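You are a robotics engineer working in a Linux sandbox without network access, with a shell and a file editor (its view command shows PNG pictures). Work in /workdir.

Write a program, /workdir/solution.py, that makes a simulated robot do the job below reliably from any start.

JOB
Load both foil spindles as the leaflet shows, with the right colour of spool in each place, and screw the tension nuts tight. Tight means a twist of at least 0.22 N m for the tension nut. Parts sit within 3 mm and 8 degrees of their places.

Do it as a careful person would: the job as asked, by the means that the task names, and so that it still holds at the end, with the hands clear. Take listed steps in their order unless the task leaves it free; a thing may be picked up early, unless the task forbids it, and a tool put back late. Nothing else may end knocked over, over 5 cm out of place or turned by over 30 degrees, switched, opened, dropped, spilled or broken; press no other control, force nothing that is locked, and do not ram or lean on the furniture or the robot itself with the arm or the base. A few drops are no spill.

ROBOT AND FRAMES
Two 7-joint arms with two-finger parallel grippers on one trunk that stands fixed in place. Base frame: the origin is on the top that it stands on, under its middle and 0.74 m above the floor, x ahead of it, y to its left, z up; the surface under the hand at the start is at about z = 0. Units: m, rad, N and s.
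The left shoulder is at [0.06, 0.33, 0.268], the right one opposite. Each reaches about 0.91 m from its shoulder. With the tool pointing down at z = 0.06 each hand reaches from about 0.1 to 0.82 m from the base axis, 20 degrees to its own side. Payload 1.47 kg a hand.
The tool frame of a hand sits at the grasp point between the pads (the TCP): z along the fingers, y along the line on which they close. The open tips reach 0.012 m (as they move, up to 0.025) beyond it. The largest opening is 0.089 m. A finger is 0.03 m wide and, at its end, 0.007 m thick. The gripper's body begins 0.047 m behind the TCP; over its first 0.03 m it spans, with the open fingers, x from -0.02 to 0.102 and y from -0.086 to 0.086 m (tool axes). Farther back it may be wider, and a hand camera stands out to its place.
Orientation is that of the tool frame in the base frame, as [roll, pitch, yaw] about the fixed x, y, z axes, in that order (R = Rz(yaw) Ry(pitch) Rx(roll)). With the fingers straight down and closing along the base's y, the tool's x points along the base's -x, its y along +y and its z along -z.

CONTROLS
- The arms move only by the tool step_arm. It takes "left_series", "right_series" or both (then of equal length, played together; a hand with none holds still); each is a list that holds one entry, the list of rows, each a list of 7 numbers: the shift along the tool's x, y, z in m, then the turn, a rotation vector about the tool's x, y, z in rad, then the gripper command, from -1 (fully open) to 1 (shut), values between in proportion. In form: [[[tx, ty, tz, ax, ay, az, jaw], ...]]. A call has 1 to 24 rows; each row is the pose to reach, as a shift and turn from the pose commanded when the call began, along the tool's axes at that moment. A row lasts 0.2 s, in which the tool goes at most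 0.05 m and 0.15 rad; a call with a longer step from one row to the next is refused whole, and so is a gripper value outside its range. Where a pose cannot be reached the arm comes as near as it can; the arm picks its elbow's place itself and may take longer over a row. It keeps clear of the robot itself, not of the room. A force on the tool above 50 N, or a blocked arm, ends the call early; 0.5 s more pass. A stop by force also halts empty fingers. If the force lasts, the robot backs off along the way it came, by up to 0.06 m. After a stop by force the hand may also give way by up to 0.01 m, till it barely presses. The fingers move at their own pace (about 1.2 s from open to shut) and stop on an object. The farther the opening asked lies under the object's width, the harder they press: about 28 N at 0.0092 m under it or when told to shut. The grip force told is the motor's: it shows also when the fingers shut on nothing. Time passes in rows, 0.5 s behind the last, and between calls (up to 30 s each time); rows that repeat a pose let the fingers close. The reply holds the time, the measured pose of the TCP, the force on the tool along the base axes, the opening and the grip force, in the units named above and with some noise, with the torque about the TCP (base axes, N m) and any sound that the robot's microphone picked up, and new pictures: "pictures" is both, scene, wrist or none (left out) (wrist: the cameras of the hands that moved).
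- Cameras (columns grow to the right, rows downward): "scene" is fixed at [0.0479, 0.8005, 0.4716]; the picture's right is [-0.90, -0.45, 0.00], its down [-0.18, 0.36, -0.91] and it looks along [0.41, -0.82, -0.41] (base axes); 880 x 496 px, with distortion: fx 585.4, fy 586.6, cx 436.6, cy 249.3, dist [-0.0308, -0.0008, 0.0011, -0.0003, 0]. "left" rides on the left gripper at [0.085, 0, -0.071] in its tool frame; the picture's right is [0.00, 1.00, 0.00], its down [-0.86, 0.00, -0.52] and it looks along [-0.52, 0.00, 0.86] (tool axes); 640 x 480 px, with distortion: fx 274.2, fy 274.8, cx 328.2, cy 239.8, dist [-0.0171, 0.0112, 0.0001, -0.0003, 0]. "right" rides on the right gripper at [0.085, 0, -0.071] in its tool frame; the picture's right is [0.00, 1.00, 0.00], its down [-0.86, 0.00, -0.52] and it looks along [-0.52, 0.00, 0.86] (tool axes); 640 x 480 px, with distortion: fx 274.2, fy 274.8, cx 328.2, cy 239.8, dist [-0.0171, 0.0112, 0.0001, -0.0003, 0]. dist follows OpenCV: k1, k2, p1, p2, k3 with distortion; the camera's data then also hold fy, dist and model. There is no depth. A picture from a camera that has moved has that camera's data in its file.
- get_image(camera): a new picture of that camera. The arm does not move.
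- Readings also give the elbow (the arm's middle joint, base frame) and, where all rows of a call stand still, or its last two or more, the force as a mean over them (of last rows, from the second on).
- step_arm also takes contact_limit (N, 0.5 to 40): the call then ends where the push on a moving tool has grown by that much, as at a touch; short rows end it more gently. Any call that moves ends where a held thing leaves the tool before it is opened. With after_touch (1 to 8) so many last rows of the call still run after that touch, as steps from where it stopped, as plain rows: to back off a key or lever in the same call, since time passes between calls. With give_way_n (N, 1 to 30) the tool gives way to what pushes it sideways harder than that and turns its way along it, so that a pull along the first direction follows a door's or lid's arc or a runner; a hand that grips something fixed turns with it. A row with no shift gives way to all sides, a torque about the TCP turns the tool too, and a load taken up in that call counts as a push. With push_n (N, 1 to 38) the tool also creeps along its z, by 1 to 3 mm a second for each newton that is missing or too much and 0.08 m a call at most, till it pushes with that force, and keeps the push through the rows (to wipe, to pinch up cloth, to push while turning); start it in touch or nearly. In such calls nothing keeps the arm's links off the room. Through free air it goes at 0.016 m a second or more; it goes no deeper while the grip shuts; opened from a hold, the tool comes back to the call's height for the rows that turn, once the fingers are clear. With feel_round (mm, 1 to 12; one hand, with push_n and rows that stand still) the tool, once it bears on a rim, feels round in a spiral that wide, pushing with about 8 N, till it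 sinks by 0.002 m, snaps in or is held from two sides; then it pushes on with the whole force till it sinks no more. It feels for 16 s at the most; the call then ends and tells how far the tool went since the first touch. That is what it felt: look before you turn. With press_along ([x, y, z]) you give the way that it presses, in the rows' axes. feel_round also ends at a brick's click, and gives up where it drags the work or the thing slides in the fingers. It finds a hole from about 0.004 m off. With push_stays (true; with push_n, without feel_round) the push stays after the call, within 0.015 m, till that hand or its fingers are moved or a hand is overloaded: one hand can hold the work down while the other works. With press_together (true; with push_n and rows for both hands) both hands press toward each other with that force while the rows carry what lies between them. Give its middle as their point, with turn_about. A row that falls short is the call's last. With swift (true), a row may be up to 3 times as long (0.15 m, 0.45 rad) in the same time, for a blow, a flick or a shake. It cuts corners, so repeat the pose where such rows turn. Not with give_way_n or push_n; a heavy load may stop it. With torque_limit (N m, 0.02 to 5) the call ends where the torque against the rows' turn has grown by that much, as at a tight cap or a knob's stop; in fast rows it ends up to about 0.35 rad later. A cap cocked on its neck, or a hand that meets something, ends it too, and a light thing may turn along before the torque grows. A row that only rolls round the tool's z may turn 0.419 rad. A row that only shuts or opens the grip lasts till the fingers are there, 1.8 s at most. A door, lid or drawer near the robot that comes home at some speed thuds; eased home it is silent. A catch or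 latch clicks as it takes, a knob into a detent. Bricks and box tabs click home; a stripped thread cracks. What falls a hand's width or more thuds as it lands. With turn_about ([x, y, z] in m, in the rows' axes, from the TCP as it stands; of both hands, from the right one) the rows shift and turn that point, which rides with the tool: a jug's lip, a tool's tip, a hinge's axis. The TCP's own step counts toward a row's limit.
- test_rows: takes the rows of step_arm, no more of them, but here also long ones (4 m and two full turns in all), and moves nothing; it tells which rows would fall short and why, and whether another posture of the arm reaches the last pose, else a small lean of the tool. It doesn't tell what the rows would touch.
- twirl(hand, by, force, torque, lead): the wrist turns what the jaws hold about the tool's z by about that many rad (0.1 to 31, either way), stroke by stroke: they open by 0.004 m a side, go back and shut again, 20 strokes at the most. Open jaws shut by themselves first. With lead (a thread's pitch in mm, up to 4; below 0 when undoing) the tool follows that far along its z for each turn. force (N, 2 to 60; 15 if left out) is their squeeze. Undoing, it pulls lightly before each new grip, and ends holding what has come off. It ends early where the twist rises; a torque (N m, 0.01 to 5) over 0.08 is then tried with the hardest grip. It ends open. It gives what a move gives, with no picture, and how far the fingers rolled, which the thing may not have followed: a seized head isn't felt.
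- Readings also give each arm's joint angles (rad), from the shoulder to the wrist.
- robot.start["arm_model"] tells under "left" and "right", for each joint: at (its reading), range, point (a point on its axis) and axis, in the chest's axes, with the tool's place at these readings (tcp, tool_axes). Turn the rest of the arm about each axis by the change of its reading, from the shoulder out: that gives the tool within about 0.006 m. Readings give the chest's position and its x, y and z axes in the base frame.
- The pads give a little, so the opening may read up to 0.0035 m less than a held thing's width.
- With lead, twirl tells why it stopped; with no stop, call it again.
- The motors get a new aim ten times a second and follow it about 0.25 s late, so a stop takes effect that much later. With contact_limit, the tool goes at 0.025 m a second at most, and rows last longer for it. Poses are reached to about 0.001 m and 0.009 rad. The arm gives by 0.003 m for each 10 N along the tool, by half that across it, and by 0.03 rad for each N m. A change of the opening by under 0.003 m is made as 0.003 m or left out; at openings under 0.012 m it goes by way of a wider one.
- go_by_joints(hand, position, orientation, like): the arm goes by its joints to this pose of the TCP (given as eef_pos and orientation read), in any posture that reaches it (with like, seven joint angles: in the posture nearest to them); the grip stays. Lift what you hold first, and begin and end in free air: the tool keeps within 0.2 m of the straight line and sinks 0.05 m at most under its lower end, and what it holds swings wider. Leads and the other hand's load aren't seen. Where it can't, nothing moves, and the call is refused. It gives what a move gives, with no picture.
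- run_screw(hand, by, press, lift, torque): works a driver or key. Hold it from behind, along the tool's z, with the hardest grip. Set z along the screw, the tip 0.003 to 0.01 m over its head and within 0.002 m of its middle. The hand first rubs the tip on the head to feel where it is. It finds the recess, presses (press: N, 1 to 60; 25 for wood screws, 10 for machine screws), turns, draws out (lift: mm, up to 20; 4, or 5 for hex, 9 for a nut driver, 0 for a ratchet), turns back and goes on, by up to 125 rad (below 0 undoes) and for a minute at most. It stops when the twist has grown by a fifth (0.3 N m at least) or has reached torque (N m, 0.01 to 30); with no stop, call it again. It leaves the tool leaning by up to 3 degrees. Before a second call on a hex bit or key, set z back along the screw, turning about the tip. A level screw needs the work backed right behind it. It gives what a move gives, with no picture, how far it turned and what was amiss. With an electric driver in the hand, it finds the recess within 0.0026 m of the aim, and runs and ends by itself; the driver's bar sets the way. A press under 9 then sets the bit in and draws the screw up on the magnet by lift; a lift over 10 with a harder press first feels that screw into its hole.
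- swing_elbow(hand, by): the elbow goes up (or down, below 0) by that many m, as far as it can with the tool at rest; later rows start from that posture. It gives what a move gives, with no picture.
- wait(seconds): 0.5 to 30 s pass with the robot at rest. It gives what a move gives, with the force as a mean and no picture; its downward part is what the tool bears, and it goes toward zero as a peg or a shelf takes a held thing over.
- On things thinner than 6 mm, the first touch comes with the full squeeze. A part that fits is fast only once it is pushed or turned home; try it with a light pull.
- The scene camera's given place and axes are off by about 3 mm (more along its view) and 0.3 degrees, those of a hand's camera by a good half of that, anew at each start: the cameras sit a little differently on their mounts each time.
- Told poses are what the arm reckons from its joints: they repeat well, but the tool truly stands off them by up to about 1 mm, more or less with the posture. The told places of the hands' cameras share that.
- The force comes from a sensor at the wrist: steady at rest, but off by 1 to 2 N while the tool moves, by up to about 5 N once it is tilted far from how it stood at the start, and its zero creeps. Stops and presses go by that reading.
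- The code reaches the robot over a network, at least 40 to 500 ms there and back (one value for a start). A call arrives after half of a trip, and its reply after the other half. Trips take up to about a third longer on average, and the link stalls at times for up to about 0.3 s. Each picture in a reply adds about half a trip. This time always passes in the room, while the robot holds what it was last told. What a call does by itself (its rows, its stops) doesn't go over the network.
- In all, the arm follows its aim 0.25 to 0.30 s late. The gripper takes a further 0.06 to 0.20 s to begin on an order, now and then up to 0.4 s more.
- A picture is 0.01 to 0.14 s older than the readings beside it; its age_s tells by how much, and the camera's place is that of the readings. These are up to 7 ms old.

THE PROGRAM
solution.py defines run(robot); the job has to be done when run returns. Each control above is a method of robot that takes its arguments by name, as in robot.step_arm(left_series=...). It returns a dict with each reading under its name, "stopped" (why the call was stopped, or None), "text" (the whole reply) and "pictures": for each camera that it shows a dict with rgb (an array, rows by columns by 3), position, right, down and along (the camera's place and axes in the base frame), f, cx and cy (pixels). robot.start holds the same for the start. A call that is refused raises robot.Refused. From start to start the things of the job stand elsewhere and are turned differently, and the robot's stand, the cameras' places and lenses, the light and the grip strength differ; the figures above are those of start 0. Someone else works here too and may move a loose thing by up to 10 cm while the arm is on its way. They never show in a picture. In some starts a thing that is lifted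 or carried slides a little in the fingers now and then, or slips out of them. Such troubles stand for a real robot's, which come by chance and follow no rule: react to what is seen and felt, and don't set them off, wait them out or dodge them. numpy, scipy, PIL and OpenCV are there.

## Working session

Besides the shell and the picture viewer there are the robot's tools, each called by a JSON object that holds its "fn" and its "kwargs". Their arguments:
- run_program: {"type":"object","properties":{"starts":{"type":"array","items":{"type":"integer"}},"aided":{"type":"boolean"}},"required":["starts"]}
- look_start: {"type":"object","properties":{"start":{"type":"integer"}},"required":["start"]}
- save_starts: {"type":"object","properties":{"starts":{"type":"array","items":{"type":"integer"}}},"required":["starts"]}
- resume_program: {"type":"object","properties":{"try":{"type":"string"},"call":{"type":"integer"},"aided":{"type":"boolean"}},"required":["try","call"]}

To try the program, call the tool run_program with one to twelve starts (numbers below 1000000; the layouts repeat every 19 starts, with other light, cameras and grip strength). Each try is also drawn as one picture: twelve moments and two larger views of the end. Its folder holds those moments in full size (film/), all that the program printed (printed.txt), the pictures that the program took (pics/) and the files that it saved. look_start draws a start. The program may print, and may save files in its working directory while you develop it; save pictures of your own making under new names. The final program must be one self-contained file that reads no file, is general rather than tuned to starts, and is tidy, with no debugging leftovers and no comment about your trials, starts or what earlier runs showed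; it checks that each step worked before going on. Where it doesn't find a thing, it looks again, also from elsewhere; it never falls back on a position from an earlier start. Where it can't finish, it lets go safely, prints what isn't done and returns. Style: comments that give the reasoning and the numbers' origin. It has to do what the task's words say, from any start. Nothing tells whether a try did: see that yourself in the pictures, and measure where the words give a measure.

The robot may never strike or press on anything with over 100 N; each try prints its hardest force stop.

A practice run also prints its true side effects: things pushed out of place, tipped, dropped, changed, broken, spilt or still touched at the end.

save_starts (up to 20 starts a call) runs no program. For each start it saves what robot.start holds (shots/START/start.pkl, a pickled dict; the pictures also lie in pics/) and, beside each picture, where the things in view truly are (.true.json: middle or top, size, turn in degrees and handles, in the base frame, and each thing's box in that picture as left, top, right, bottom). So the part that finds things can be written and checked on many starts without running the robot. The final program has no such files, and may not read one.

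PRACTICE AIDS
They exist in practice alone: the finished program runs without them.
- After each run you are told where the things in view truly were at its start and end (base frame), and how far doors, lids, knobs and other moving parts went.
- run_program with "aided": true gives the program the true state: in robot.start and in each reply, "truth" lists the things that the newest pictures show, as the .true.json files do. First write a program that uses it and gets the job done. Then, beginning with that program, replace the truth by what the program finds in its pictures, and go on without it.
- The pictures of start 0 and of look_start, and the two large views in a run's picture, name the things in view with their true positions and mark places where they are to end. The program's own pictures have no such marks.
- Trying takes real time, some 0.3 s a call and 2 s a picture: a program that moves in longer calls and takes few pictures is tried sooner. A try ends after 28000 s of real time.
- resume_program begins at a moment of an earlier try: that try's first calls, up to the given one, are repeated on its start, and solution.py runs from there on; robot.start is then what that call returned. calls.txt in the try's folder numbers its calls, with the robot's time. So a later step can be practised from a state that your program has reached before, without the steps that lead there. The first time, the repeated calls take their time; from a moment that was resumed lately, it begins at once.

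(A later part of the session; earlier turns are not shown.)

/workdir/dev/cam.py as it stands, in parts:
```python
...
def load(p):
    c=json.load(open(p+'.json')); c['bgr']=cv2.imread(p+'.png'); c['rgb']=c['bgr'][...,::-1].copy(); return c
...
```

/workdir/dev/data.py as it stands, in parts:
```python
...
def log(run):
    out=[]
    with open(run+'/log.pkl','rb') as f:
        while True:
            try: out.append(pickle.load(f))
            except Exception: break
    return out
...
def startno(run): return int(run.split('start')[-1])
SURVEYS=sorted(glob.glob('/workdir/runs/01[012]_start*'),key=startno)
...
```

```bash
cd /workdir && cat src/40_arm.py src/50_control.py
```

```text
# --------------------------------------------------------------------------------------
# The arm: kinematics, shape, and finding a free way
# --------------------------------------------------------------------------------------

MAX_OPENING = 0.089
PAD_HALF = 0.015          # half of a finger's width
JOINT_SPARE = 0.08        # near a joint's end the controller swings the elbow far out
TRAVEL_GAP = 0.012        # least clearance on a way by joints

# The robot's own camera mast (foot, bracket, pole, head), measured in pictures.
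MAST = (Rod((0, 0, 0), (0, 0, 0.085), 0.052),
        Box(flat_pose(-0.02, 0, 0, 0.103), (0.096, 0.036, 0.023)),
        Rod((0, 0, 0.1), (-0.165, 0, 0.72), 0.022),
        Box(flat_pose(-0.16, 0, 0, 0.79), (0.08, 0.09, 0.09)))

# Balls that cover the links: (link, x, y, z, radius), from the shoulder with all joints
# at zero. They are generous, since the joint housings bulge sideways.
LINK_BALLS = np.array([
    (1, 0, 0, 0.10, 0.10), (1, 0, 0, 0.19, 0.065), (2, 0.05, 0, 0.29, 0.105),
    (3, -0.02, 0, 0.36, 0.095), (3, -0.025, 0, 0.43, 0.055), (4, -0.025, 0, 0.48, 0.05),
    (4, -0.025, -0.03, 0.52, 0.05), (4, -0.025, -0.065, 0.57, 0.045),
    (4, -0.025, -0.06, 0.635, 0.052), (5, -0.03, 0, 0.635, 0.052),
    (5, -0.101, 0, 0.625, 0.05), (5, -0.101, 0, 0.665, 0.045), (5, -0.101, 0, 0.70, 0.043)])


def fingertip(opening):
    """How far the tips reach past the TCP. The fingers swing on 55 mm links, which gives
    the stated 12 mm when open and 25 mm at most."""
    out = 0.0355 - (MAX_OPENING - opening) / 2
    return np.sqrt(0.055 ** 2 - out ** 2) - 0.030


def hand_balls(opening):
    """Balls (x, y, z, radius) in the tool frame that trace the hand at this opening.
    Sizes in mm, from the data sheet and from side views of the hand."""
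    half, tip = opening / 2 / MM, fingertip(opening) / MM
    balls = []
    for side in (-1, 1):
        for x in (-12, 0, 12):
            balls += [(x, side * (half + 3.5), tip - back, 4) for back in (3.5, 10)]
        for x in (-9, 9):
            balls += [(x, side * (half + 7), tip - back, 8.5) for back in (20, 32, 44)]
        balls += [(0, side * (half + 22), tip - 52, 12), (0, side * (48 + 0.6 * half), tip - 70, 14)]
        balls += [(-46, side * 9, z, 14) for z in (-90, -108)]            # plug box
        balls += [(x, side * 6, z, 9.5)                                   # camera
                  for x, z in ((83, -80), (94, -74), (88, -88), (99, -82))]
    for z, r in ((-67, 26), (-90, 31), (-115, 35), (-140, 39)):           # body
        balls += [(0, y * (56 - r), z, r) for y in (-1, 0, 1)]
    balls += [(0, y, -163, 15) for y in (-42, 42)]                        # wrist socket
    balls += [(40 + 10 * i, 0, -118.5 + 6.3 * i, 7) for i in range(5)]    # camera's stalk
    return np.array(balls) * MM


class Chain:
    """Kinematics of one arm, for whole arrays of postures at once."""

    def __init__(self, model, chest):
        self.limits = np.array(model["range"]).T + [[JOINT_SPARE], [-JOINT_SPARE]]
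        self.points = chest.out(model["point"])
        self.axes = unit(model["axis"]) @ chest.R.T
        self.tool = Pose(chest.out(model["tcp"]),
                         turn(turn_vector(chest.R @ np.transpose(model["tool_axes"]))))
        # Restate the model with all joints at zero, where every axis lies along y or z.
        R, t = self.links(-np.array(model["at"]))
        self.points = np.einsum("ijk,ik->ij", R, self.points) + t
        self.axes = np.round(np.einsum("ijk,ik->ij", R, self.axes))
        self.tool = Pose(R[6] @ self.tool.p + t[6], R[6] @ self.tool.R)
        self.shoulder = self.points[0]

    def links(self, q):
        """Rotation and shift of each of the seven links."""
        R, t, turns, shifts = np.eye(3), np.zeros(3), [], []
        for i, (point, axis) in enumerate(zip(self.points, self.axes)):
            pivot = R @ point + t
            R = R @ turns_about(axis, q[..., i])
            t = pivot - R @ point
            turns.append(R)
            shifts.append(t)
        return np.stack(turns, -3), np.stack(shifts, -2)

    def pose(self, q):
        R, t = self.links(q)
        return Pose(R[..., 6, :, :] @ self.tool.p + t[..., 6, :], R[..., 6, :, :] @ self.tool.R)

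    def balls(self, q, hand):
        """Centres and radii of the link balls followed by the given tool-frame balls."""
        R, t = self.links(q)
        link = LINK_BALLS[:, 0].astype(int)
        arm = np.einsum("nbij,bj->nbi", R[:, link], LINK_BALLS[:, 1:4] + self.shoulder)
        tool = self.tool.out(hand[:, :3]) @ R[:, 6].transpose(0, 2, 1) + t[:, 6, None]
        return np.concatenate([arm + t[:, link], tool], 1), np.r_[LINK_BALLS[:, 4], hand[:, 3]]

    def within_limits(self, q):
        return ((q > self.limits[0]) & (q < self.limits[1])).all(-1)

    def postures(self, pose):
        """All postures that reach a pose, in closed form. The last joint's angle is the
        free choice: it fixes the wrist point, whose distance from the shoulder fixes the
        elbow's angle, and the rest follows with two branches each at wrist and shoulder."""
        def bearing(v):
            return np.arctan2(v[..., 0], v[..., 2])

        upper, fore = self.points[3] - self.shoulder, self.points[4] - self.points[3]
        q7 = np.arange(*self.limits[:, 6], 0.06)
        R6 = pose.R @ self.tool.R.T @ turns_about(self.axes[6], -q7)
        home = self.shoulder - pose.p + R6 @ (self.tool.p - self.points[4])
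        home6 = np.einsum("nji,nj->ni", R6, home)
        sign, found = self.axes[0, 2], []
        with np.errstate(invalid="ignore"):
            bend = (norm(home) ** 2 - upper @ upper - fore @ fore) / (2 * norm(upper) * norm(fore))
            q4 = np.arccos(bend) + bearing(upper) - bearing(fore)
            home4 = -turns_about(self.axes[3], -q4) @ upper - fore
            roll = np.arcsin(-sign * home6[:, 1] / home4[:, 0])
            for q5 in (roll, np.pi - roll):
                home5 = np.einsum("nij,nj->ni", turns_about(self.axes[4], -q5), home4)
                q6 = bearing(home5) - bearing(home6)
                R3 = (R6 @ turns_about(self.axes[5], -q6) @ turns_about(self.axes[4], -q5)
                      @ turns_about(self.axes[3], -q4))
                for s in (1, -1):
                    q1 = sign * np.arctan2(s * R3[:, 1, 2], s * R3[:, 0, 2])
                    q3 = sign * np.arctan2(s * R3[:, 2, 1], -s * R3[:, 2, 0])
                    found.append(np.c_[q1, s * np.arccos(R3[:, 2, 2]), q3, q4, q5, q6, q7])
            q = wrap(np.concatenate(found))
            return q[self.within_limits(q)]

    def follow(self, q, p, R):
        """Postures after a short straight move to the poses (p, R). The controller moves
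        the joints as little as it can, so least-norm steps predict it. Also tells where
        that works without a joint's end or a near-singular swing."""
        start = q
        for _ in range(3):
            L, t = self.links(q)
            tcp = L[:, 6] @ self.tool.p + t[:, 6]
            axes = np.einsum("nijk,ik->nij", L, self.axes)
            pivots = np.einsum("nijk,ik->nij", L, self.points) + t
            J = np.concatenate([np.cross(axes, tcp[:, None] - pivots), axes], 2)
            miss = np.c_[p - tcp, turn_vector(R @ (L[:, 6] @ self.tool.R).transpose(0, 2, 1))]
            gram = J.transpose(0, 2, 1) @ J + 1e-5 * np.eye(6)
            q = q + (J @ np.linalg.solve(gram, miss[..., None]))[..., 0]
        return q, (norm(miss) < 2 * MM) & self.within_limits(q) & (np.abs(q - start).max(1) < 0.3)

    def awkwardness(self, q):
        """A cost that favours a raised elbow and joints far from their ends."""
        R, t = self.links(q)
        elbow = R[:, 2] @ self.points[3] + t[:, 2]
        spare = np.minimum(q - self.limits[0], self.limits[1] - q)
        return (8 * np.maximum(0.5 - elbow[:, 2], 0) + 0.5 * q[:, 2] ** 2 + 0.1 * q[:, 4] ** 2
                + 3 * np.maximum(0.3 - spare, 0).sum(1))


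class Space:
    """The room that one arm has: fixed obstacles, the other arm and its own column."""

    def __init__(self, chain, hand, solids, other_arm):
        self.chain, self.hand, self.solids, self.other_arm = chain, hand, solids, other_arm

    def clearance(self, q):
        """Smallest gap for each posture. The links get 15 mm less than they have, since
        their place is only predicted; the table counts only for what lies behind the
        fingers, whose height is always set on purpose."""
        centres, radii = self.chain.balls(q, self.hand)
        links = len(LINK_BALLS)
        gap = np.min([solid.distance(centres) for solid in self.solids], 0)
        behind = np.r_[np.ones(links, bool), self.hand[:, 2] < -0.03]
        gap[:, behind] = np.minimum(gap[:, behind], centres[:, behind, 2])
        # The controller refuses to come near the robot itself, so keep 20 mm more there.
        far, far_radii = self.other_arm
        squared = norm(centres)[..., None] ** 2 + norm(far) ** 2 - 2 * centres @ far.T
        gap = np.minimum(gap, (np.sqrt(np.abs(squared)) - far_radii).min(-1) - 0.02)
        outer, shoulder = centres[:, 6:], self.chain.shoulder
        own = np.minimum(Rod(shoulder * [1, 1, 0], shoulder, 0.065).distance(outer),
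                         norm(outer - shoulder) - 0.10)
        gap[:, 6:] = np.minimum(gap[:, 6:], own)
        tool = centres[:, links:]
        for i in (0, 1, 4, 5):
            gap[:, links:] = np.minimum(gap[:, links:], norm(tool - centres[:, i, None]) - radii[i])
        gap[:, :links] -= 0.015
        return (gap - radii).min(1)

    def sweep(self, q, paths):
        """Follow straight tool paths (one list of poses per posture, all alike in shape)
        in 20 mm steps. Gives the least clearance on each, -1 where the arm can't follow."""
        least = self.clearance(q)
        for leg in range(1, len(paths[0])):
            p0, p1 = (np.array([path[i].p for path in paths]) for i in (leg - 1, leg))
            R = np.array([path[leg].R for path in paths])
            steps = int(norm(p1 - p0).max() / 0.02) + 1
            for share in np.arange(1, steps + 1) / steps:
                q, fine = self.chain.follow(q, p0 + share * (p1 - p0), R)
                least = np.where(fine, np.minimum(least, self.clearance(q)), -1)
        return least

    def options(self, paths, now, need, enough):
        """Ways to run one of these tool paths, as (cost, index of the path, posture at its
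        start), best first. Clearance must be `need`, and is rewarded up to `enough`."""
        index, postures, costs = [], [], []
        for i, path in enumerate(paths):
            q = self.chain.postures(path[0])
            cost = self.chain.awkwardness(q) + 0.25 * np.abs(q - now).max(1)
            for _ in range(4):      # the best few postures that really differ
                if len(q) == 0 or cost.min() > 5:
                    break
                best = q[cost.argmin()]
                index.append(i)
                postures.append(best)
                costs.append(cost.min())
                other = np.abs(q - best).max(1) > 0.6
                q, cost = q[other], cost[other]
        if not index:
            return []
        least = self.sweep(np.array(postures), [paths[i] for i in index])
        costs = np.array(costs) + 3 * np.maximum(enough - least, 0) / (enough - need)
        return [(costs[k], index[k], postures[k]) for k in np.argsort(costs) if least[k] >= need]

    def route(self, start, goal, rng):
        """Postures to pass through from start to goal: straight in joint space where that
        is free, else by two random trees that grow toward each other (RRT-connect)."""
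        ends = np.array([start, goal])
        end_gaps = np.minimum(self.clearance(ends) - 2 * MM, TRAVEL_GAP)
        floor = min(self.chain.pose(ends).p[:, 2].min() - 0.01, 0.08)

        def free(a, b):
            q = np.linspace(a, b, int(np.abs(b - a).max() / 0.04) + 2)
            # An end may lie closer to something than TRAVEL_GAP; the demand rises from there.
            away = np.abs(q[:, None] - ends).max(2)
            demand = np.minimum((end_gaps + 0.05 * away).min(1), 2 * TRAVEL_GAP)
            return (self.chain.pose(q).p[:, 2].min() > floor
                    and all((self.clearance(q[k::4]) >= demand[k::4]).all()
                            for k in (0, 2, 1, 3) if k < len(q)))

        def trace(tree, k):
            return [] if k is None else trace(tree, tree[k][1]) + [tree[k][0]]

        def nearest(tree, q):
            return int(np.argmin([norm((node - q) * [2, 2, 1.5, 1.5, 1, 1, 0.5]) for node, _ in tree]))

        if free(start, goal):
            return [goal]
        trees = [[(start, None)], [(goal, None)]]
        for attempt in range(600):
            tree, facing = trees[attempt % 2], trees[1 - attempt % 2]
            # Draw near the direct way, ever wider, with a bias that lifts the hand.
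            aim = start + rng.uniform() * (goal - start) + rng.normal(0, 0.15 + attempt / 300, 7)
            aim[[1, 3]] -= rng.uniform(0, 0.5, 2)
            k = nearest(tree, aim)
            step = np.clip(aim, *self.chain.limits) - tree[k][0]
            new = tree[k][0] + step * min(1, rng.uniform(0.3, 1.5) / np.abs(step).max())
            if not free(tree[k][0], new):
                continue
            tree.append((new, k))
            k = nearest(facing, new)
            if free(new, facing[k][0]):
                way = trace(tree, len(tree) - 1) + trace(facing, k)[::-1]
                way, short = (way[::-1] if attempt % 2 else way), []
                while len(way) > 1:
                    skip = next(j for j in range(len(way) - 1, 0, -1)
                                if j == 1 or free(way[0], way[j]))
                    way = way[skip:]
                    short.append(way[0])
                return short
        return None

    def legs(self, a, b):
        """Split a straight way in joint space until each piece keeps well inside what
        go_by_joints allows (0.2 m off the straight line, 0.05 m under the lower end)."""
        p = self.chain.pose(np.linspace(a, b, 11)).p
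        bulge = norm(p - np.linspace(p[0], p[-1], 11)).max()
        if bulge < 0.12 and p[:, 2].min() > p[[0, -1], 2].min() - 0.03:
            return [b]
        return self.legs(a, (a + b) / 2) + self.legs((a + b) / 2, b)


# --------------------------------------------------------------------------------------
# Driving an arm
# --------------------------------------------------------------------------------------

class Trouble(Exception):
    """A step did not work; the caller looks again and decides what to try next."""


class Arm:
    """One arm: its latest readings, and moves given as poses in the base frame."""

    def __init__(self, robot, side):
        self.robot, self.side, self.reply = robot, side, robot.start
        chest = Pose(np.array(self.reply["chest position"]), np.transpose(self.reply["chest axes"]))
        self.chain = Chain(self.reply["arm_model"][side], chest)
        self.aim = self.pose            # rows count from the pose last commanded
        self.opening = MAX_OPENING      # the opening last commanded

    def read(self, name):
        return np.array(self.reply[f"{self.side}_{name}"], float)

    @property
    def pose(self):
        return Pose(self.read("eef_pos"),
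                    Rotation.from_euler("xyz", self.read("orientation")).as_matrix())

    @property
    def joints(self):
        return self.read("joint angles")

    @property
    def width(self):
        return float(self.read("gripper_width"))

    @property
    def force(self):
        steady = f"{self.side}_mean force" in self.reply
        return self.read("mean force" if steady else "contact_force")

    def move(self, *targets, step=0.04, swing=0.13, rest=0, **options):
        """Go straight through the target poses, `step` metres and `swing` radians a row at
        most, and stand still for `rest` rows. Tells whether it got there unstopped."""
        poses, at = [], self.aim
        for target in targets:
            count = int(max(norm(target.p - at.p) / step,
                            norm(turn_vector(at.R.T @ target.R)) / swing)) + 1
            poses += [at.toward(target, k / count) for k in range(1, count + 1)]
            at = target
        poses += [at] * rest
        jaw = float(np.clip(1 - 2 * self.opening / MAX_OPENING, -1, 1))
        for first in range(0, len(poses), 24):
            batch = poses[first:first + 24]
            rows = [[*self.aim.into(pose.p).tolist(), *turn_vector(self.aim.R.T @ pose.R).tolist(), jaw]
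                    for pose in batch]
            self.reply = self.robot.step_arm(**{f"{self.side}_series": [rows]}, **options)
            if self.reply["stopped"] or "push_n" in options or "give_way_n" in options:
                self.aim = self.pose
                return not self.reply["stopped"]
            self.aim = batch[-1]
        return True

    def shift(self, by, **options):
        return self.move(self.aim.shifted(by), **options)

    def set_opening(self, opening):
        self.opening = opening
        self.move(rest=1)

    def go(self, q):
        """Go to a posture by joints."""
        target = self.chain.pose(q)
        self.reply = self.robot.go_by_joints(
            hand=self.side, position=target.p.tolist(), like=q.tolist(),
            orientation=Rotation.from_matrix(target.R).as_euler("xyz").tolist())
        self.aim = self.pose if self.reply["stopped"] else target
```

```bash
cd /workdir && cat dev/data.py dev/lib.py dev/vis.py dev/rec.py dev/plot.py; cat dev/exp_common.py dev/exp2.py dev/exp3.py
```

```text
import pickle, glob, os, json, cv2, numpy as np
def log(run):
    out=[]
    with open(run+'/log.pkl','rb') as f:
        while True:
            try: out.append(pickle.load(f))
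            except Exception: break
    return out
def index(run):
    p=run+'/index.pkl'
    cache='/tmp/idx_'+os.path.basename(run)+'.pkl'
    if os.path.exists(cache): return pickle.load(open(cache,'rb'))
    d={int(cv2.imread(f).astype('int64').sum()):f for f in sorted(glob.glob(run+'/pics/*.png'))}
    pickle.dump(d,open(cache,'wb')); return d
def shots(run,cams=('left','right')):
    """(call number, camera, picture dict, reply, file)"""
    idx=index(run); out=[]
    for n,(name,kw,r) in enumerate(log(run)):
        for c,p in (r.get('pictures') or {}).items():
            if c in cams and p['sum'] in idx: out.append((n,c,p,r,idx[p['sum']]))
    return out
def pic(s):
    p=dict(s[2]); p['rgb']=cv2.imread(s[4])[...,::-1].copy(); return p
def startno(run): return int(run.split('start')[-1])
SURVEYS=sorted(glob.glob('/workdir/runs/01[012]_start*'),key=startno)
def truths():
    cache='/workdir/dev/truths.pkl'
    if os.path.exists(cache): return pickle.load(open(cache,'rb'))
    T={}
    for run in SURVEYS:
        L=T.setdefault(startno(run)%19,[])
        for name,kw,r in log(run):
            for t in r.get('truth') or []:
                if not any(u['name']==t['name'] and np.hypot(*np.subtract(u['centre'],t['centre'])[:2])<0.02 for u in L): L.append(t)
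    for f in glob.glob('/workdir/shots/*/pics/*.true.json'):
        L=T[int(f.split('/')[3])%19]
        for t in json.load(open(f))['things']:
            if not any(u['name']==t['name'] and np.hypot(*np.subtract(u['centre'],t['centre'])[:2])<0.02 for u in L): L.append(t)
    pickle.dump(T,open(cache,'wb')); return T
"""Loads the src pieces into one namespace."""
import glob,sys
for _f in sorted(glob.glob('/workdir/src/*.py')): exec(compile(open(_f).read(),_f,'exec'))
np.set_printoptions(precision=4,suppress=True,linewidth=170)
class FakeRobot:
    class Refused(Exception): pass
    def __init__(s,start): s.start=start
from lib import *
def toolpose(reply,side): return Pose(np.array(reply[side+'_eef_pos']),Rotation.from_euler('xyz',reply[side+'_orientation']).as_matrix())
def overlay(view,items,box=None,scale=2,text=None,field=False):
    im=view.rgb[...,::-1].astype(np.uint8)
    if field: im=cv2.cvtColor((255*norm(view.edge_field(0))).clip(0,255).astype(np.uint8),cv2.COLOR_GRAY2BGR)
    x0,y0,x1,y1=[int(v) for v in (box if box is not None else (0,0,*view.size))]
    im=cv2.warpAffine(im,np.float32([[scale,0,(0.5-x0)*scale-0.5],[0,scale,(0.5-y0)*scale-0.5]]),(int(round((x1-x0)*scale)),int(round((y1-y0)*scale))),flags=cv2.INTER_CUBIC)
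    for it in items:
        shape,pose=it[:2]; pts=view.trace(shape,pose,it[3] if len(it)>3 else ())[0]
        for p in view.project(pts):
            u,v=((p-[x0,y0]+0.5)*scale-0.5).round().astype(int)
            if 0<=v<im.shape[0] and 0<=u<im.shape[1]: im[v,u]=(255,0,255)
        if len(it)>2 and it[2]: cv2.putText(im,it[2],tuple(((view.project(pose.p)-[x0,y0])*scale+[-25,-18]).astype(int)),0,0.4,(0,0,255))
    if text: cv2.putText(im,text,(2,11),0,0.38,(0,255,255))
    return im
def around(view,items,text=None,size=200,margin=1.3,**k):
    px=view.project(items[0][1].out(items[0][0].edges(items[0][1].into(view.camera.p))[:,:3])); c=(px.max(0)+px.min(0))/2; h=int(max(np.ptp(px,axis=0).max()/2*margin,8)); c=c.astype(int)
    return cv2.resize(overlay(view,items,(c[0]-h,c[1]-h,c[0]+h,c[1]+h),size/2/h,text,**k),(size,size))
def sheet(ims,cols,out='/workdir/dev/a.png'):
    ims=list(ims)
    while len(ims)%cols: ims.append(0*ims[0])
    cv2.imwrite(out,np.vstack([np.hstack(ims[i:i+cols]) for i in range(0,len(ims),cols)]))
import data
def survey_views(run):
    """Views of an old survey run with finger-calibrated mounts."""
    L=data.log(run); out=[]
    for side in HANDS:
        S=data.shots(run,(side,)); R=[s[3] if side+'_eef_pos' in s[3] else L[s[0]-1][2] for s in S]
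        P=[data.pic(s) for s in S]; T=[toolpose(r,side) for r in R]; V=[View(p) for p in P]
        M=[fit(v,Fingers,t,freedom(0.005*t.R.T),pull=0.01).pose.inverse()@v.camera for v,t in zip(V,T)]
        M=[M[k] for k in (0,2,3)]
        mount=Pose(np.median([m.p for m in M],0),Rotation.from_matrix([m.R for m in M]).mean().as_matrix())
        for k,(p,t,r) in enumerate(zip(P,T,R)):
            v=View(p,t@mount,Fingers.hiders(t,0.089)+list(MAST)); v.side=side; v.tool=t; v.reply=r; v.k=k; out.append(v)
    return out
def true_parts(lay):
    out=[]; n={'wide foil spool':[GOLD,SILVER],'narrow foil spool':[RED,BLUE]}
    for t in data.truths()[lay]:
        k={'brake disc':[DISC],'end cone':[CONE],'double cone':[DOUBLE],'tension spring':[SPRING],'tension nut':[NUT],**n}.get(t['name'])
        if k: out.append(Part(k[0],Pose(np.array(t['centre']),attitude(0,np.radians(t['tilt'])))))
    return out

import pickle as _pickle, time as _time
class _Rec:
    """Practice only: records every call and reply."""
    def __init__(s,robot):
        s._r=robot; s.start=robot.start; s.Refused=robot.Refused; s._f=open('log.pkl','wb'); s._n=0; s._put('start',{},robot.start)
    def _put(s,name,kw,r):
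        r=dict(r)
        if r.get('pictures'): r['pictures']={c:{**{k:v for k,v in p.items() if k!='rgb'},'sum':int(p['rgb'].astype('int64').sum())} for c,p in r['pictures'].items()}
        _pickle.dump((name,kw,r),s._f); s._f.flush()
    def __getattr__(s,name):
        def f(**kw):
            try: r=getattr(s._r,name)(**kw)
            except s.Refused as e: s._put(name,kw,{'refused':str(e)}); raise
            s._n+=1; s.last=r; s._put(name,kw,r); return r
        return f
_run=run
def run(robot): _run(_Rec(robot))
import cv2,numpy as np
COL=[(0,0,200),(0,150,0),(200,0,0),(0,160,220),(180,0,180),(160,160,0),(0,0,0),(120,120,120),(0,80,140),(255,120,120),(80,220,80),(120,120,255)]
def scatter(groups,size=560,step=0.2):
    A=np.concatenate(list(groups.values())); lo=A.min(0)-0.05; hi=A.max(0)+0.05; im=np.full((size,size,3),255,np.uint8)
    f=lambda p:(int((p[0]-lo[0])/(hi[0]-lo[0])*size),int((hi[1]-p[1])/(hi[1]-lo[1])*size))
    for v in np.arange(-30,30)*step:
        cv2.line(im,f((v,lo[1])),f((v,hi[1])),(220,220,220)); cv2.line(im,f((lo[0],v)),f((hi[0],v)),(220,220,220))
        cv2.putText(im,'%.1f'%v,(f((v,0))[0],size-3),0,0.3,(0,0,0)); cv2.putText(im,'%.1f'%v,(0,f((0,v))[1]),0,0.3,(0,0,0))
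    for i,(n,P) in enumerate(groups.items()):
        cv2.putText(im,n,(30,12+12*i),0,0.4,COL[i%12])
        for p in P: cv2.circle(im,f(p),2,COL[i%12],-1)
    return im
import time
np.set_printoptions(precision=4,suppress=True,linewidth=160)
def extra(reply):
    return ' | '.join(l for l in reply['text'].split('\n') if not l.startswith(('left_','right_','chest','time_s','left joints','right joints')))
class X:
    def __init__(s,robot,leaf,T=None):
        print(robot.start.keys()); robot.start.setdefault('arm_model',MODEL)
        s.robot=robot; s.arms={h:Arm(robot,h) for h in HANDS}; s.rng=np.random.default_rng(0)
        T=T or robot.start['truth']; s.parts=[t for t in T if not t['name'].startswith('spindle')]
        st=[t for t in T if t['name']=='spindle stand'][0]
        s.stand=flat_pose(*st['centre'][:2],np.radians(st['yaw'])); s.leaf=leaf; s.level=[0.016,0.016]
    def sp(s,i): return s.stand.out([(-0.061,0.061)[i],0,0])
    def space(s,arm,opening,skip=None,spindle=None):
        S=list(MAST)+[Box(s.stand,(0.12,0.055,0.016)),Box(flat_pose(1.2,0,0),(0.5,2,2)),Box(flat_pose(0,-1.2,0),(2,0.5,2))]
        L=flat_pose(*s.leaf,0.133); S.append(Box(Pose(L.p,L.R@turn([np.radians(54),0,0])),(0.21,0.165,0.005)))
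        for i in (0,1):
            if i!=spindle: S+=[Rod(s.sp(i),s.sp(i)+0.169*UP,0.006),Rod(s.sp(i),s.sp(i)+s.level[i]*UP,0.025)]
        for t in s.parts:
            if t is not skip: c=np.array(t['centre']); S.append(Rod(c*[1,1,0],c*[1,1,2],t['size'][0]/2))
        o=[a for a in s.arms.values() if a is not arm][0]
        C,r=o.chain.balls(o.joints[None],hand_balls(0.089)[::4]); sh=o.chain.shoulder
        S.append(Rod(sh*[1,1,0],sh+0.05*UP,0.085))
        return Space(arm.chain,hand_balls(opening),S,(C[0],r))
    def travel(s,arm,q):
        sp=s.space(arm,arm.width); t=time.time(); way=sp.route(arm.joints,q,s.rng); t=time.time()-t
        a=arm.joints; t0=arm.reply['time_s']; n=0
        for b in way:
            for c in sp.legs(a,b): arm.go(c); n+=1
            a=b
        print('  travel',len(way),n,'%.2f'%t,'q',q.round(2),'dq',np.abs(arm.joints-q).max().round(3))
    def rep(s,arm,tag):
        print('  ',tag,arm.reply['time_s'],'z %.4f'%arm.pose.p[2],'err',((arm.pose.p-arm.aim.p)*1e3).round(1),(turn_vector(arm.pose.R@arm.aim.R.T)*1e3).round(0),'F',arm.force.round(1),'M',arm.read('moment'),'w',arm.width,arm.read('grip_force'),extra(arm.reply))
def grip_pose(point,heading,lean,s,width):
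    R=tool_axes(heading,lean)
    return Pose(point-s*level(heading)-R@[-PAD_HALF,0,fingertip(width)],R)
def run(robot):
    T=[dict(name='spindle stand',centre=[.444,-.035,0],yaw=-86)]+[dict(name=n,centre=c,size=[w]) for n,c,w in [('wide foil spool',[0.576, 0.052, 0.025],.05),('end cone',[0.217, 0.179, 0.011],.042),('end cone',[0.241, -0.261, 0.011],.042),('tension spring',[0.415, 0.173, 0.01],.024),('tension spring',[0.203, -0.338, 0.01],.024),('tension nut',[0.364,-0.398,0.008],.034)]]
    x=X(robot,(0.60,0.325,-np.pi/2),T); x.level=[0.136,0.136]; x.parts=x.parts[-2:]
    def find(px,py): return min(x.parts,key=lambda t:np.hypot(t['centre'][0]-px,t['centre'][1]-py))
    # xy, spindle, corner height over part bottom, lean, s, bottom under seat, rise
    plan=[((.36,.343),0,1.5,34,3,0,10),((.325,.015),1,1.5,34,3,0,10),((.159,.043),0,1.5,34,3,0,10),((.358,-.284),1,1.5,34,3,0,10),
      ((.553,-.209),0,22,30,9,0,50),((.429,-.238),1,6,30,9,0,30),((.291,.084),0,11,32,5,12,10),((.497,-.325),1,11,32,5,12,10),
      ((.311,.211),0,8,0,15,0,30),((.576,.052),1,22,30,9,0,50),((.217,.179),0,12,0,15,12,10),((.241,-.261),1,12,0,15,12,10),
      ((.415,.173),0,2,0,15,0,20),((.203,-.338),1,2,0,15,0,20),((.364,-.398),0,3,0,15,0,16)]
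    for xy,i,h,lean,s,under,rise in plan[14:]:
        t=find(*xy); w=t['size'][0]; lean=np.radians(lean); s*=MM; h*=MM; op=w+0.018
        foot=np.array(t['centre'])*[1,1,0]; H=np.arange(24)*np.pi/12; best=None; t0=time.time()
        seat=x.level[i]-under*MM; low=max(seat+h,0.169-0.133) if lean else seat+h
        for arm in x.arms.values():
            A=[[grip_pose(foot+(h+d)*UP,a,lean,s,w) for d in (0.08,0)] for a in H]
            Bp=[[grip_pose(x.sp(i)+z*UP,a,lean,s,w) for z in (0.169+h+0.03,low)] for a in H]
            oa=x.space(arm,op,skip=t).options(A,arm.joints,0.003,0.015)
            if not oa: continue
            ob=x.space(arm,op,skip=t,spindle=i).options(Bp,oa[0][2],0.005,0.02)
            if ob and (best is None or oa[0][0]+ob[0][0]<best[0]): best=(oa[0][0]+ob[0][0],arm,A[oa[0][1]],oa[0][2],Bp[ob[0][1]],ob[0][2])
        c,arm,A,qa,Bp,qb=best; print(t['name'],i,arm.side,'cost %.2f plan %.1fs'%(c,time.time()-t0))
        x.travel(arm,qa); arm.opening=op; arm.move(A[0],rest=2,pictures='wrist'); x.rep(arm,'hover')
        arm.move(A[1].shifted(0.01*UP),step=0.02); arm.move(A[1],step=0.003,contact_limit=6); x.rep(arm,'down')
        arm.set_opening(0); x.rep(arm,'shut'); arm.move(A[0],step=0.02); x.rep(arm,'lift'); x.parts.remove(t)
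        x.travel(arm,qb); arm.move(Bp[0].shifted(-0.026*UP),rest=3,pictures='both'); x.rep(arm,'above')
        print('     truth',[(u['centre'],u['tilt']) for u in arm.reply['truth'] if u['name']==t['name'] and u['centre'][2]>0.16],x.sp(i))
        if t['name']=='tension nut': break
        arm.shift(-0.03*UP,step=0.003,rest=3,contact_limit=6); x.rep(arm,'on')
        arm.move(Bp[1].shifted(-0.001*UP),step=0.01,rest=3,contact_limit=6,pictures='both'); x.rep(arm,'seat')
        arm.set_opening(op); x.rep(arm,'open'); arm.move(Bp[0],step=0.03,pictures='wrist'); x.rep(arm,'up')
        x.level[i]+=rise*MM
        q=np.array([0,-0.6,0,2.1,0,1.5,0.]); 
        x.travel(arm,q)

    arm.shift(-0.02*UP,step=0.001,rest=3,contact_limit=4,pictures='both'); x.rep(arm,'touch')
    def tr(): print('     truth',[(u['name'],u['centre'],u['yaw'],u['tilt']) for u in robot.get_image(camera='scene')['truth'] if u['name']=='spindle stand' or u['centre'][2]>0.14 and u['centre'][1]>0])
    tr()
    for k in range(5):
        arm.reply=robot.twirl(hand=arm.side,by=(6.28,20)[k>0],lead=1.25,torque=0.3); x.rep(arm,'twirl'); print(arm.joints,[k for k in arm.reply if not k.startswith(('left','right'))]); tr()
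        if arm.reply['stopped']: break
def run(robot):
    T=[dict(name='spindle stand',centre=[.444,-.035,0],yaw=-86)]+[dict(name=n,centre=c,size=[w]) for n,c,w in [('wide foil spool',[0.576, 0.052, 0.025],.05),('end cone',[0.217, 0.179, 0.011],.042),('end cone',[0.241, -0.261, 0.011],.042),('tension spring',[0.415, 0.173, 0.01],.024),('tension spring',[0.203, -0.338, 0.01],.024),('tension nut',[0.364,-0.398,0.008],.034)]]
    x=X(robot,(0.60,0.325,-np.pi/2),T); x.level=[0.136,0.136]; x.parts=x.parts[-2:]
    def find(px,py): return min(x.parts,key=lambda t:np.hypot(t['centre'][0]-px,t['centre'][1]-py))
    # xy, spindle, corner height over part bottom, lean, s, bottom under seat, rise
    plan=[((.36,.343),0,1.5,34,3,0,10),((.325,.015),1,1.5,34,3,0,10),((.159,.043),0,1.5,34,3,0,10),((.358,-.284),1,1.5,34,3,0,10),
      ((.553,-.209),0,22,30,9,0,50),((.429,-.238),1,6,30,9,0,30),((.291,.084),0,11,32,5,12,10),((.497,-.325),1,11,32,5,12,10),
      ((.311,.211),0,8,0,15,0,30),((.576,.052),1,22,30,9,0,50),((.217,.179),0,12,0,15,12,10),((.241,-.261),1,12,0,15,12,10),
      ((.415,.173),0,2,0,15,0,20),((.203,-.338),1,2,0,15,0,20),((.364,-.398),0,3,0,15,0,16)]
    for xy,i,h,lean,s,under,rise in plan[14:]:
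        t=find(*xy); w=t['size'][0]; lean=np.radians(lean); s*=MM; h*=MM; op=w+0.018
        foot=np.array(t['centre'])*[1,1,0]; H=np.arange(24)*np.pi/12; best=None; t0=time.time()
        seat=x.level[i]-under*MM; low=max(seat+h,0.169-0.133) if lean else seat+h
        for arm in x.arms.values():
            A=[[grip_pose(foot+(h+d)*UP,a,lean,s,w) for d in (0.08,0)] for a in H]
            Bp=[[grip_pose(x.sp(i)+z*UP,a,lean,s,w) for z in (0.169+h+0.03,low)] for a in H]
            oa=x.space(arm,op,skip=t).options(A,arm.joints,0.003,0.015)
            if not oa: continue
            ob=x.space(arm,op,skip=t,spindle=i).options(Bp,oa[0][2],0.005,0.02)
            if ob and (best is None or oa[0][0]+ob[0][0]<best[0]): best=(oa[0][0]+ob[0][0],arm,A[oa[0][1]],oa[0][2],Bp[ob[0][1]],ob[0][2])
        c,arm,A,qa,Bp,qb=best; print(t['name'],i,arm.side,'cost %.2f plan %.1fs'%(c,time.time()-t0))
        x.travel(arm,qa); arm.opening=op; arm.move(A[0],rest=2,pictures='wrist'); x.rep(arm,'hover')
        arm.move(A[1].shifted(0.01*UP),step=0.02); arm.move(A[1],step=0.003,contact_limit=6); x.rep(arm,'down')
        arm.set_opening(0); x.rep(arm,'shut'); arm.move(A[0],step=0.02); x.rep(arm,'lift'); x.parts.remove(t)
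        x.travel(arm,qb); arm.move(Bp[0].shifted(-0.026*UP),rest=3,pictures='both'); x.rep(arm,'above')
        print('     truth',[(u['centre'],u['tilt']) for u in arm.reply['truth'] if u['name']==t['name'] and u['centre'][2]>0.16],x.sp(i))
        if t['name']=='tension nut': break
        arm.shift(-0.03*UP,step=0.003,rest=3,contact_limit=6); x.rep(arm,'on')
        arm.move(Bp[1].shifted(-0.001*UP),step=0.01,rest=3,contact_limit=6,pictures='both'); x.rep(arm,'seat')
        arm.set_opening(op); x.rep(arm,'open'); arm.move(Bp[0],step=0.03,pictures='wrist'); x.rep(arm,'up')
        x.level[i]+=rise*MM
        q=np.array([0,-0.6,0,2.1,0,1.5,0.]); 
        x.travel(arm,q)


    top=arm.aim
    for off in (1.0,1.6,2.2,2.8):
        arm.move(top.shifted([off*MM,0,0])); arm.shift(-0.02*UP,step=0.0015,rest=2,contact_limit=4); x.rep(arm,'touch %.1f'%off)
        if off<2.5: arm.shift(0.01*UP)
    arm.move(rest=2,push_n=6,feel_round=4); x.rep(arm,'feel'); print(arm.pose.p-top.p)
    def stroke(by,rate,lead,then=None,**kw):
        n=int(np.ceil(abs(by)/rate)); jaw=lambda: float(1-2*arm.opening/MAX_OPENING)
        rows=[[0,0,lead*by*k/n/2/np.pi,0,0,by*k/n,jaw()] for k in range(1,n+1)]
        if then is not None: arm.opening=then; rows.append(rows[-1][:6]+[jaw()])
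        arm.reply=robot.step_arm(**{arm.side+'_series':[rows]},**kw)
        arm.aim=arm.pose if arm.reply['stopped'] else Pose(arm.aim.out(rows[-1][:3]),arm.aim.R@turn(rows[-1][3:6]))
        x.rep(arm,'stroke %.2f q7 %.2f'%(by,arm.joints[6])); return not arm.reply['stopped']
    arm.set_opening(0.029)
    try: stroke(2.8-arm.joints[6],0.4,1.25*MM,torque_limit=0.15); lead=1.25*MM
    except robot.Refused as e: print('refused',e); lead=0; stroke(2.8-arm.joints[6],0.4,0,torque_limit=0.15)
    arm.set_opening(0.044)
    for k in range(8):
        stroke(-5.6,0.4,0,then=0.029)
        if not stroke(5.6,0.4,lead,then=0.044,torque_limit=0.15): break
    print(arm.joints)
    arm.set_opening(0.044); stroke(-arm.joints[6],0.4,0,then=0)
    for lim in (0.3,0.3,0.5,2):
        stroke(0.5,0.025,0,torque_limit=lim); arm.move(rest=3); x.rep(arm,'rest')
    arm.set_opening(0.05); arm.shift(0.05*UP,pictures='both')
```

```bash
cd /workdir && cat dev/t12.py dev/t9.py; ls runs/009_start2 runs/009_start2/film; tail -c 2500 runs/009_start2/printed.txt; python3 -c "
import pickle
d=pickle.load(open('shots/2/start.pkl','rb'))
print(d.keys()); print(d['pictures']['left'].keys()); print(d['text'][:300])
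"
```

```text
from vis import *
from data import *
import time,pickle
W=pickle.load(open('worlds.pkl','rb')); rows=[]; t0=time.time(); nv=0
for r in SURVEYS:
    P=true_parts(startno(r)%19)
    if len(P)<16: continue
    V=survey_views(r); w=W[r]; table=Box(Pose(*w[0][:2]),w[0][2]); st=Pose(*w[1]); lf=Pose(*w[2])
    hid=[Leaflet.solid(lf)]+[Rod(np.array([.06,y,0]),np.array([.06,y,.27]),0.05) for y in (-.33,.33)]+[Rod(np.array([.06,y,0]),np.array([.06,y,.02]),0.066) for y in (-.33,.33)]
    for vi,v in enumerate(V):
        nv+=1
        for k in KINDS:
            for sp in colour_spots(v,k,table,hid):
                for tilt in (0,np.pi)[:2-k.two_way]:
                    m=fit_part(v,k,Pose(np.r_[sp[:2],k.height/2],attitude(0,tilt)),on_table(0.012),hid)
                    pi=min(range(16),key=lambda i:norm((P[i].pose.p-m.pose.p)[:2])); p=P[pi]; d=norm((p.pose.p-m.pose.p)[:2])
                    good=d<0.008 and np.allclose(p.kind.wall.max(0),k.wall.max(0)) and (k.two_way or p.axis@m.pose.R[:,2]>0)
                    rows.append((startno(r),vi,k.name,int(tilt),m.score,m.colour,m.seen,m.length,norm(m.pose.p-v.camera.p),good,pi,p.kind.name+str(int(p.axis[2]<0)),d,*m.pose.p[:2]))
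print((time.time()-t0)/nv,len(rows)/nv); pickle.dump(rows,open('rows.pkl','wb'))
from vis import *
from data import *
import time,pickle
T=truths(); W={}; C={'stand':[],'leaflet':[]}
for r in SURVEYS:
    V=survey_views(r); tb=Table(); t0=time.time(); lay=startno(r)%19
    for v in V: tb.add(v)
    t1=time.time(); print(startno(r),(2*tb.box.half[:2]).round(2),end=' ')
    W[r]=[tb.box]
    for shape,nm in ((Stand,'stand'),(Leaflet,'leaflet')):
        M=[locate(v,shape) for v in V]; b=max(M,key=lambda m:m.score*m.seen**.5); W[r].append(b.pose)
        tr=[t for t in T[lay] if nm in t['name']]
        c=b.pose.out([0,0.0965*(nm=='leaflet'),0]); ok=lambda m:m.pose and norm(m.pose.p-b.pose.p)<0.015 and abs(turn_vector(m.pose.R.T@b.pose.R)[2])<0.03
        C[nm]+=[m.colour for m in M if ok(m)]
        print('|',nm[0],'%.2f'%b.score,((c-tr[0]['centre'])[:2]*1e3).round(1) if tr else '',round(np.degrees(turn_vector(b.pose.R)[2])-tr[0]['yaw']) if tr else '',sum(bool(ok(m)) and m.score>0.4 for m in M),'bad',[(round(m.score,2),round(float(m.seen),2),round(norm(m.pose.p-b.pose.p)*1e3)) for m in M if not ok(m) and m.score>0.3],end=' ')
    print()
for k in C: print(np.percentile(C[k],[0,10,50],axis=0))
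print(t1-t0,time.time()-t1); pickle.dump({r:[(w[0].pose.p,w[0].pose.R,w[0].half)]+[(p.p,p.R) for p in w[1:]] for r,w in W.items()},open('worlds.pkl','wb'))
runs/009_start2:
calls.txt
film
film.png
pics
printed.txt
solution.py

runs/009_start2/film:
00_366s.png
01_385s.png
02_385s.png
03_406s.png
04_432s.png
05_432s.png
06_455s.png
07_455s.png
08_480s.png
09_500s.png
10_500s.png
11_500s.png
0.06  0.02 -0.02] w 0.0441 0.0 
   stroke -5.60 q7 -2.73 441.4 z 0.1874 err [-0.3 -0.4  0.5] [ 2. -2.  0.] F [ 0.3 -0.7 -0.5] M [0.09 0.07 0.  ] w 0.0328 11.1 
   stroke 5.60 q7 2.78 445.4 z 0.1857 err [-0.3  0.1 -0. ] [-2.  1.  3.] F [ 0.4 -0.1 -0.3] M [ 0.    0.06 -0.01] w 0.0437 0.0 
   stroke -5.60 q7 -2.73 450.4 z 0.1865 err [-0.3 -0.4  0.8] [ 1.  1. -4.] F [-0.1 -1.2  1.8] M [ 0.03  0.07 -0.05] w 0.034 16.0 
   stroke 5.60 q7 2.78 455.4 z 0.1845 err [-0.1 -0.1 -0.1] [-3. -0.  3.] F [-0.1 -0.3 -0.8] M [ 0.03 -0.01 -0.02] w 0.0441 0.2 
   stroke -5.60 q7 -2.73 460.5 z 0.1843 err [-0.2 -0.1 -0.3] [ 0. -0.  3.] F [ 0.3 -0.1 -0.2] M [-0.03  0.04  0.  ] w 0.0328 11.0 
   stroke 5.60 q7 2.78 464.8 z 0.1830 err [-0.   0.  -0.5] [-2.  1.  2.] F [ 0.1 -0.5 -0.6] M [0.04 0.02 0.  ] w 0.0437 0.0 
   stroke -5.60 q7 -2.72 469.9 z 0.1831 err [-0.2  0.  -0.4] [-1. -3.  1.] F [ 0.4 -0.1 -0.4] M [ 0.    0.1  -0.03] w 0.0336 13.7 
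   stroke 5.60 q7 0.73 472.6 z 0.1821 err [0. 0. 0.] [0. 0. 0.] F [ 0.4 -0.3 -0.8] M [-0.05  0.06 -0.09] w 0.034 13.7 stopped in row 10 (right hand): the torque grew by the amount asked; the commanded pose is now the measured one
[ 0.599  0.215  0.173  1.913 -0.052  1.021  0.728]
   stroke -0.72 q7 0.01 476.2 z 0.1821 err [-0.3  0.   0. ] [ 2. -1. 13.] F [-0.1 -1.1  0.1] M [ 0.01 -0.02  0.04] w 0.0332 28.1 
   stroke 0.50 q7 0.08 478.2 z 0.1821 err [0. 0. 0.] [0. 0. 0.] F [ 0.2 -0.2 -1. ] M [-0.02  0.03 -0.01] w 0.0332 28.0 stopped in row 4 (right hand): the torque grew by the amount asked; the commanded pose is now the measured one
   rest 479.6 z 0.1821 err [0. 0. 0.] [ 1. -1.  2.] F [ 0.3 -0.2 -0.9] M [0.02 0.04 0.  ] w 0.0332 27.9 
   stroke 0.50 q7 0.10 480.7 z 0.1821 err [0. 0. 0.] [0. 0. 0.] F [ 0.6  0.2 -0.6] M [ 0.05  0.07 -0.15] w 0.0328 28.1 stopped in row 3 (right hand): the torque grew by the amount asked; the commanded pose is now the measured one
   rest 482.1 z 0.1821 err [0. 0. 0.] [1. 1. 4.] F [ 0.6  0.1 -0.5] M [ 0.02  0.04 -0.12] w 0.0328 27.9 
   stroke 0.50 q7 0.58 488.8 z 0.1817 err [-0.1  0.  -0.4] [-0.  2. 10.] F [-0.2  0.2 -0.6] M [-0.04 -0.04  0.12] w 0.0336 27.8 
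   rest 490.1 z 0.1817 err [-0.1  0.  -0.4] [-1.  1.  8.] F [-0.3  0.2 -0.6] M [ 0.   -0.03  0.02] w 0.0336 27.5 
   stroke 0.50 q7 1.07 495.7 z 0.1819 err [-0.7  0.1 -0.2] [-0.  4. 11.] F [-0.4 -0.4 -0.7] M [ 0.05 -0.04  0.05] w 0.0336 27.9 
   rest 497.0 z 0.1819 err [-0.7  0.1 -0.2] [-0.  4. 11.] F [ 0.2  0.1 -0.6] M [ 0.01 -0.01  0.06] w 0.0336 27.9 
dict_keys(['stopped', 'text', 'time_s', 'left_eef_pos', 'left_orientation', 'left_contact_force', 'left_moment', 'left_gripper_width', 'left_grip_force', 'left_joint angles', 'left_elbow', 'right_eef_pos', 'right_orientation', 'right_contact_force', 'right_moment', 'right_gripper_width', 'right_grip_force', 'right_joint angles', 'right_elbow', 'chest position', 'chest axes', 'pictures', 'arm_model'])
dict_keys(['position', 'right', 'down', 'along', 'f', 'cx', 'cy', 'fy', 'dist', 'model', 'age_s', 'rgb'])
time_s: 0.0
left_eef_pos: [0.4213, 0.1917, 0.2959]
left_orientation: [-3.141, 0.002, -3.141]
left_contact_force: [0.0, 0.0, 0.0]
left_moment: [0.0, 0.0, 0.0]
left_gripper_width: 0.0888
left_grip_force: 0.0
left_joint angles: [0.677, -0.325, -0.269, 2.162, -0.089, 1.293, -2.697]
left_elbow: [0.0331, 
```

View /workdir/start0/pics/000_scene.png

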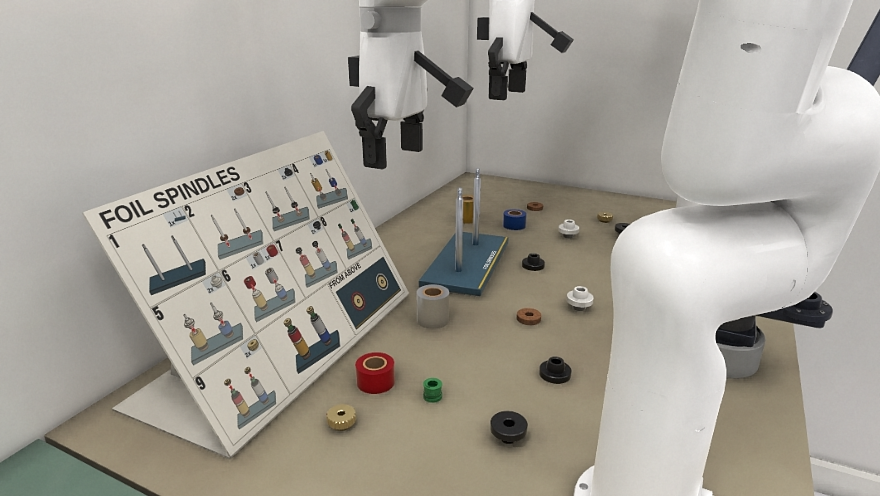

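```bash
cd /workdir && grep -h travel runs/006_start2/printed.txt | sed 's/  */ /g' | awk '{print}' | sort -t'q' -k3 | cut -c1-90 | tail -50 | awk 'NR%2==0 || NR>38'; cd dev; cat > t16.py <<'E'
from lib import *
from data import *
for r in SURVEYS[:9]:
    L=log(r); print(startno(r),end=' ')
    for i,(n,kw,rep) in enumerate(L):
        if n=='go_by_joints':
            if 'refused' in rep: print('REF',end=' '); continue
            q=np.array(rep[kw['hand']+'_joint angles']); print('%.2f'%np.abs(q-kw['like']).max(),end=' ')
    print()
print(L[0][2]['arm_model']['left']['range'])
print([ (n,rep['text'][-300:]) for n,kw,rep in L if n=='go_by_joints' and 'text' in rep][0])
E
python3 t16.py
```

```text
 travel 1 1 0.01 q [ 0.86 0.22 0.16 1.81 -0.63 1.05 1.59] dq 0.004
 travel 1 1 0.01 q [ 0. -0.6 0. 2.1 0. 1.5 0. ] dq 0.005
 travel 1 1 0.01 q [ 0. -0.6 0. 2.1 0. 1.5 0. ] dq 0.007
 travel 2 2 0.17 q [ 1.19 0.61 0.11 1.52 -0.08 1.01 -0.51] dq 0.023
 travel 1 1 0.01 q [ 0.72 0.16 0.03 1.82 -0.01 1.16 -0.81] dq 0.047
 travel 2 2 0.01 q [ 0.69 0.06 -0.02 1.98 0. 1.1 -0.63] dq 0.096
20 0.06 0.01 
21 0.01 0.02 
22 0.02 0.02 
23 0.01 0.02 
24 0.06 0.28 
25 0.01 0.02 
26 0.02 0.02 
27 0.01 0.02 
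28 0.02 0.62 
[[-3.05433, 3.05433], [-2.02458, 2.05949], [-3.05433, 3.05433], [-0.05236, 3.15905], [-3.05433, 3.05433], [-1.65806, 3.10669], [-3.05433, 3.05433]]
('go_by_joints', 'moment: [0.01, 0.02, 0.0]\nright_gripper_width: 0.0888\nright_grip_force: 0.0\nright_joint angles: [1.454, -0.363, -0.923, 2.199, -0.309, 1.185, -2.457]\nright_elbow: [0.0929, -0.4091, 0.553]\nchest position: [-0.0001, 0.0001, 0.2682]\nchest axes: [[1.0, 0.0001, 0.0], [-0.0001, 1.0, 0.0], [0.0, 0.0, 1.0]]')
```

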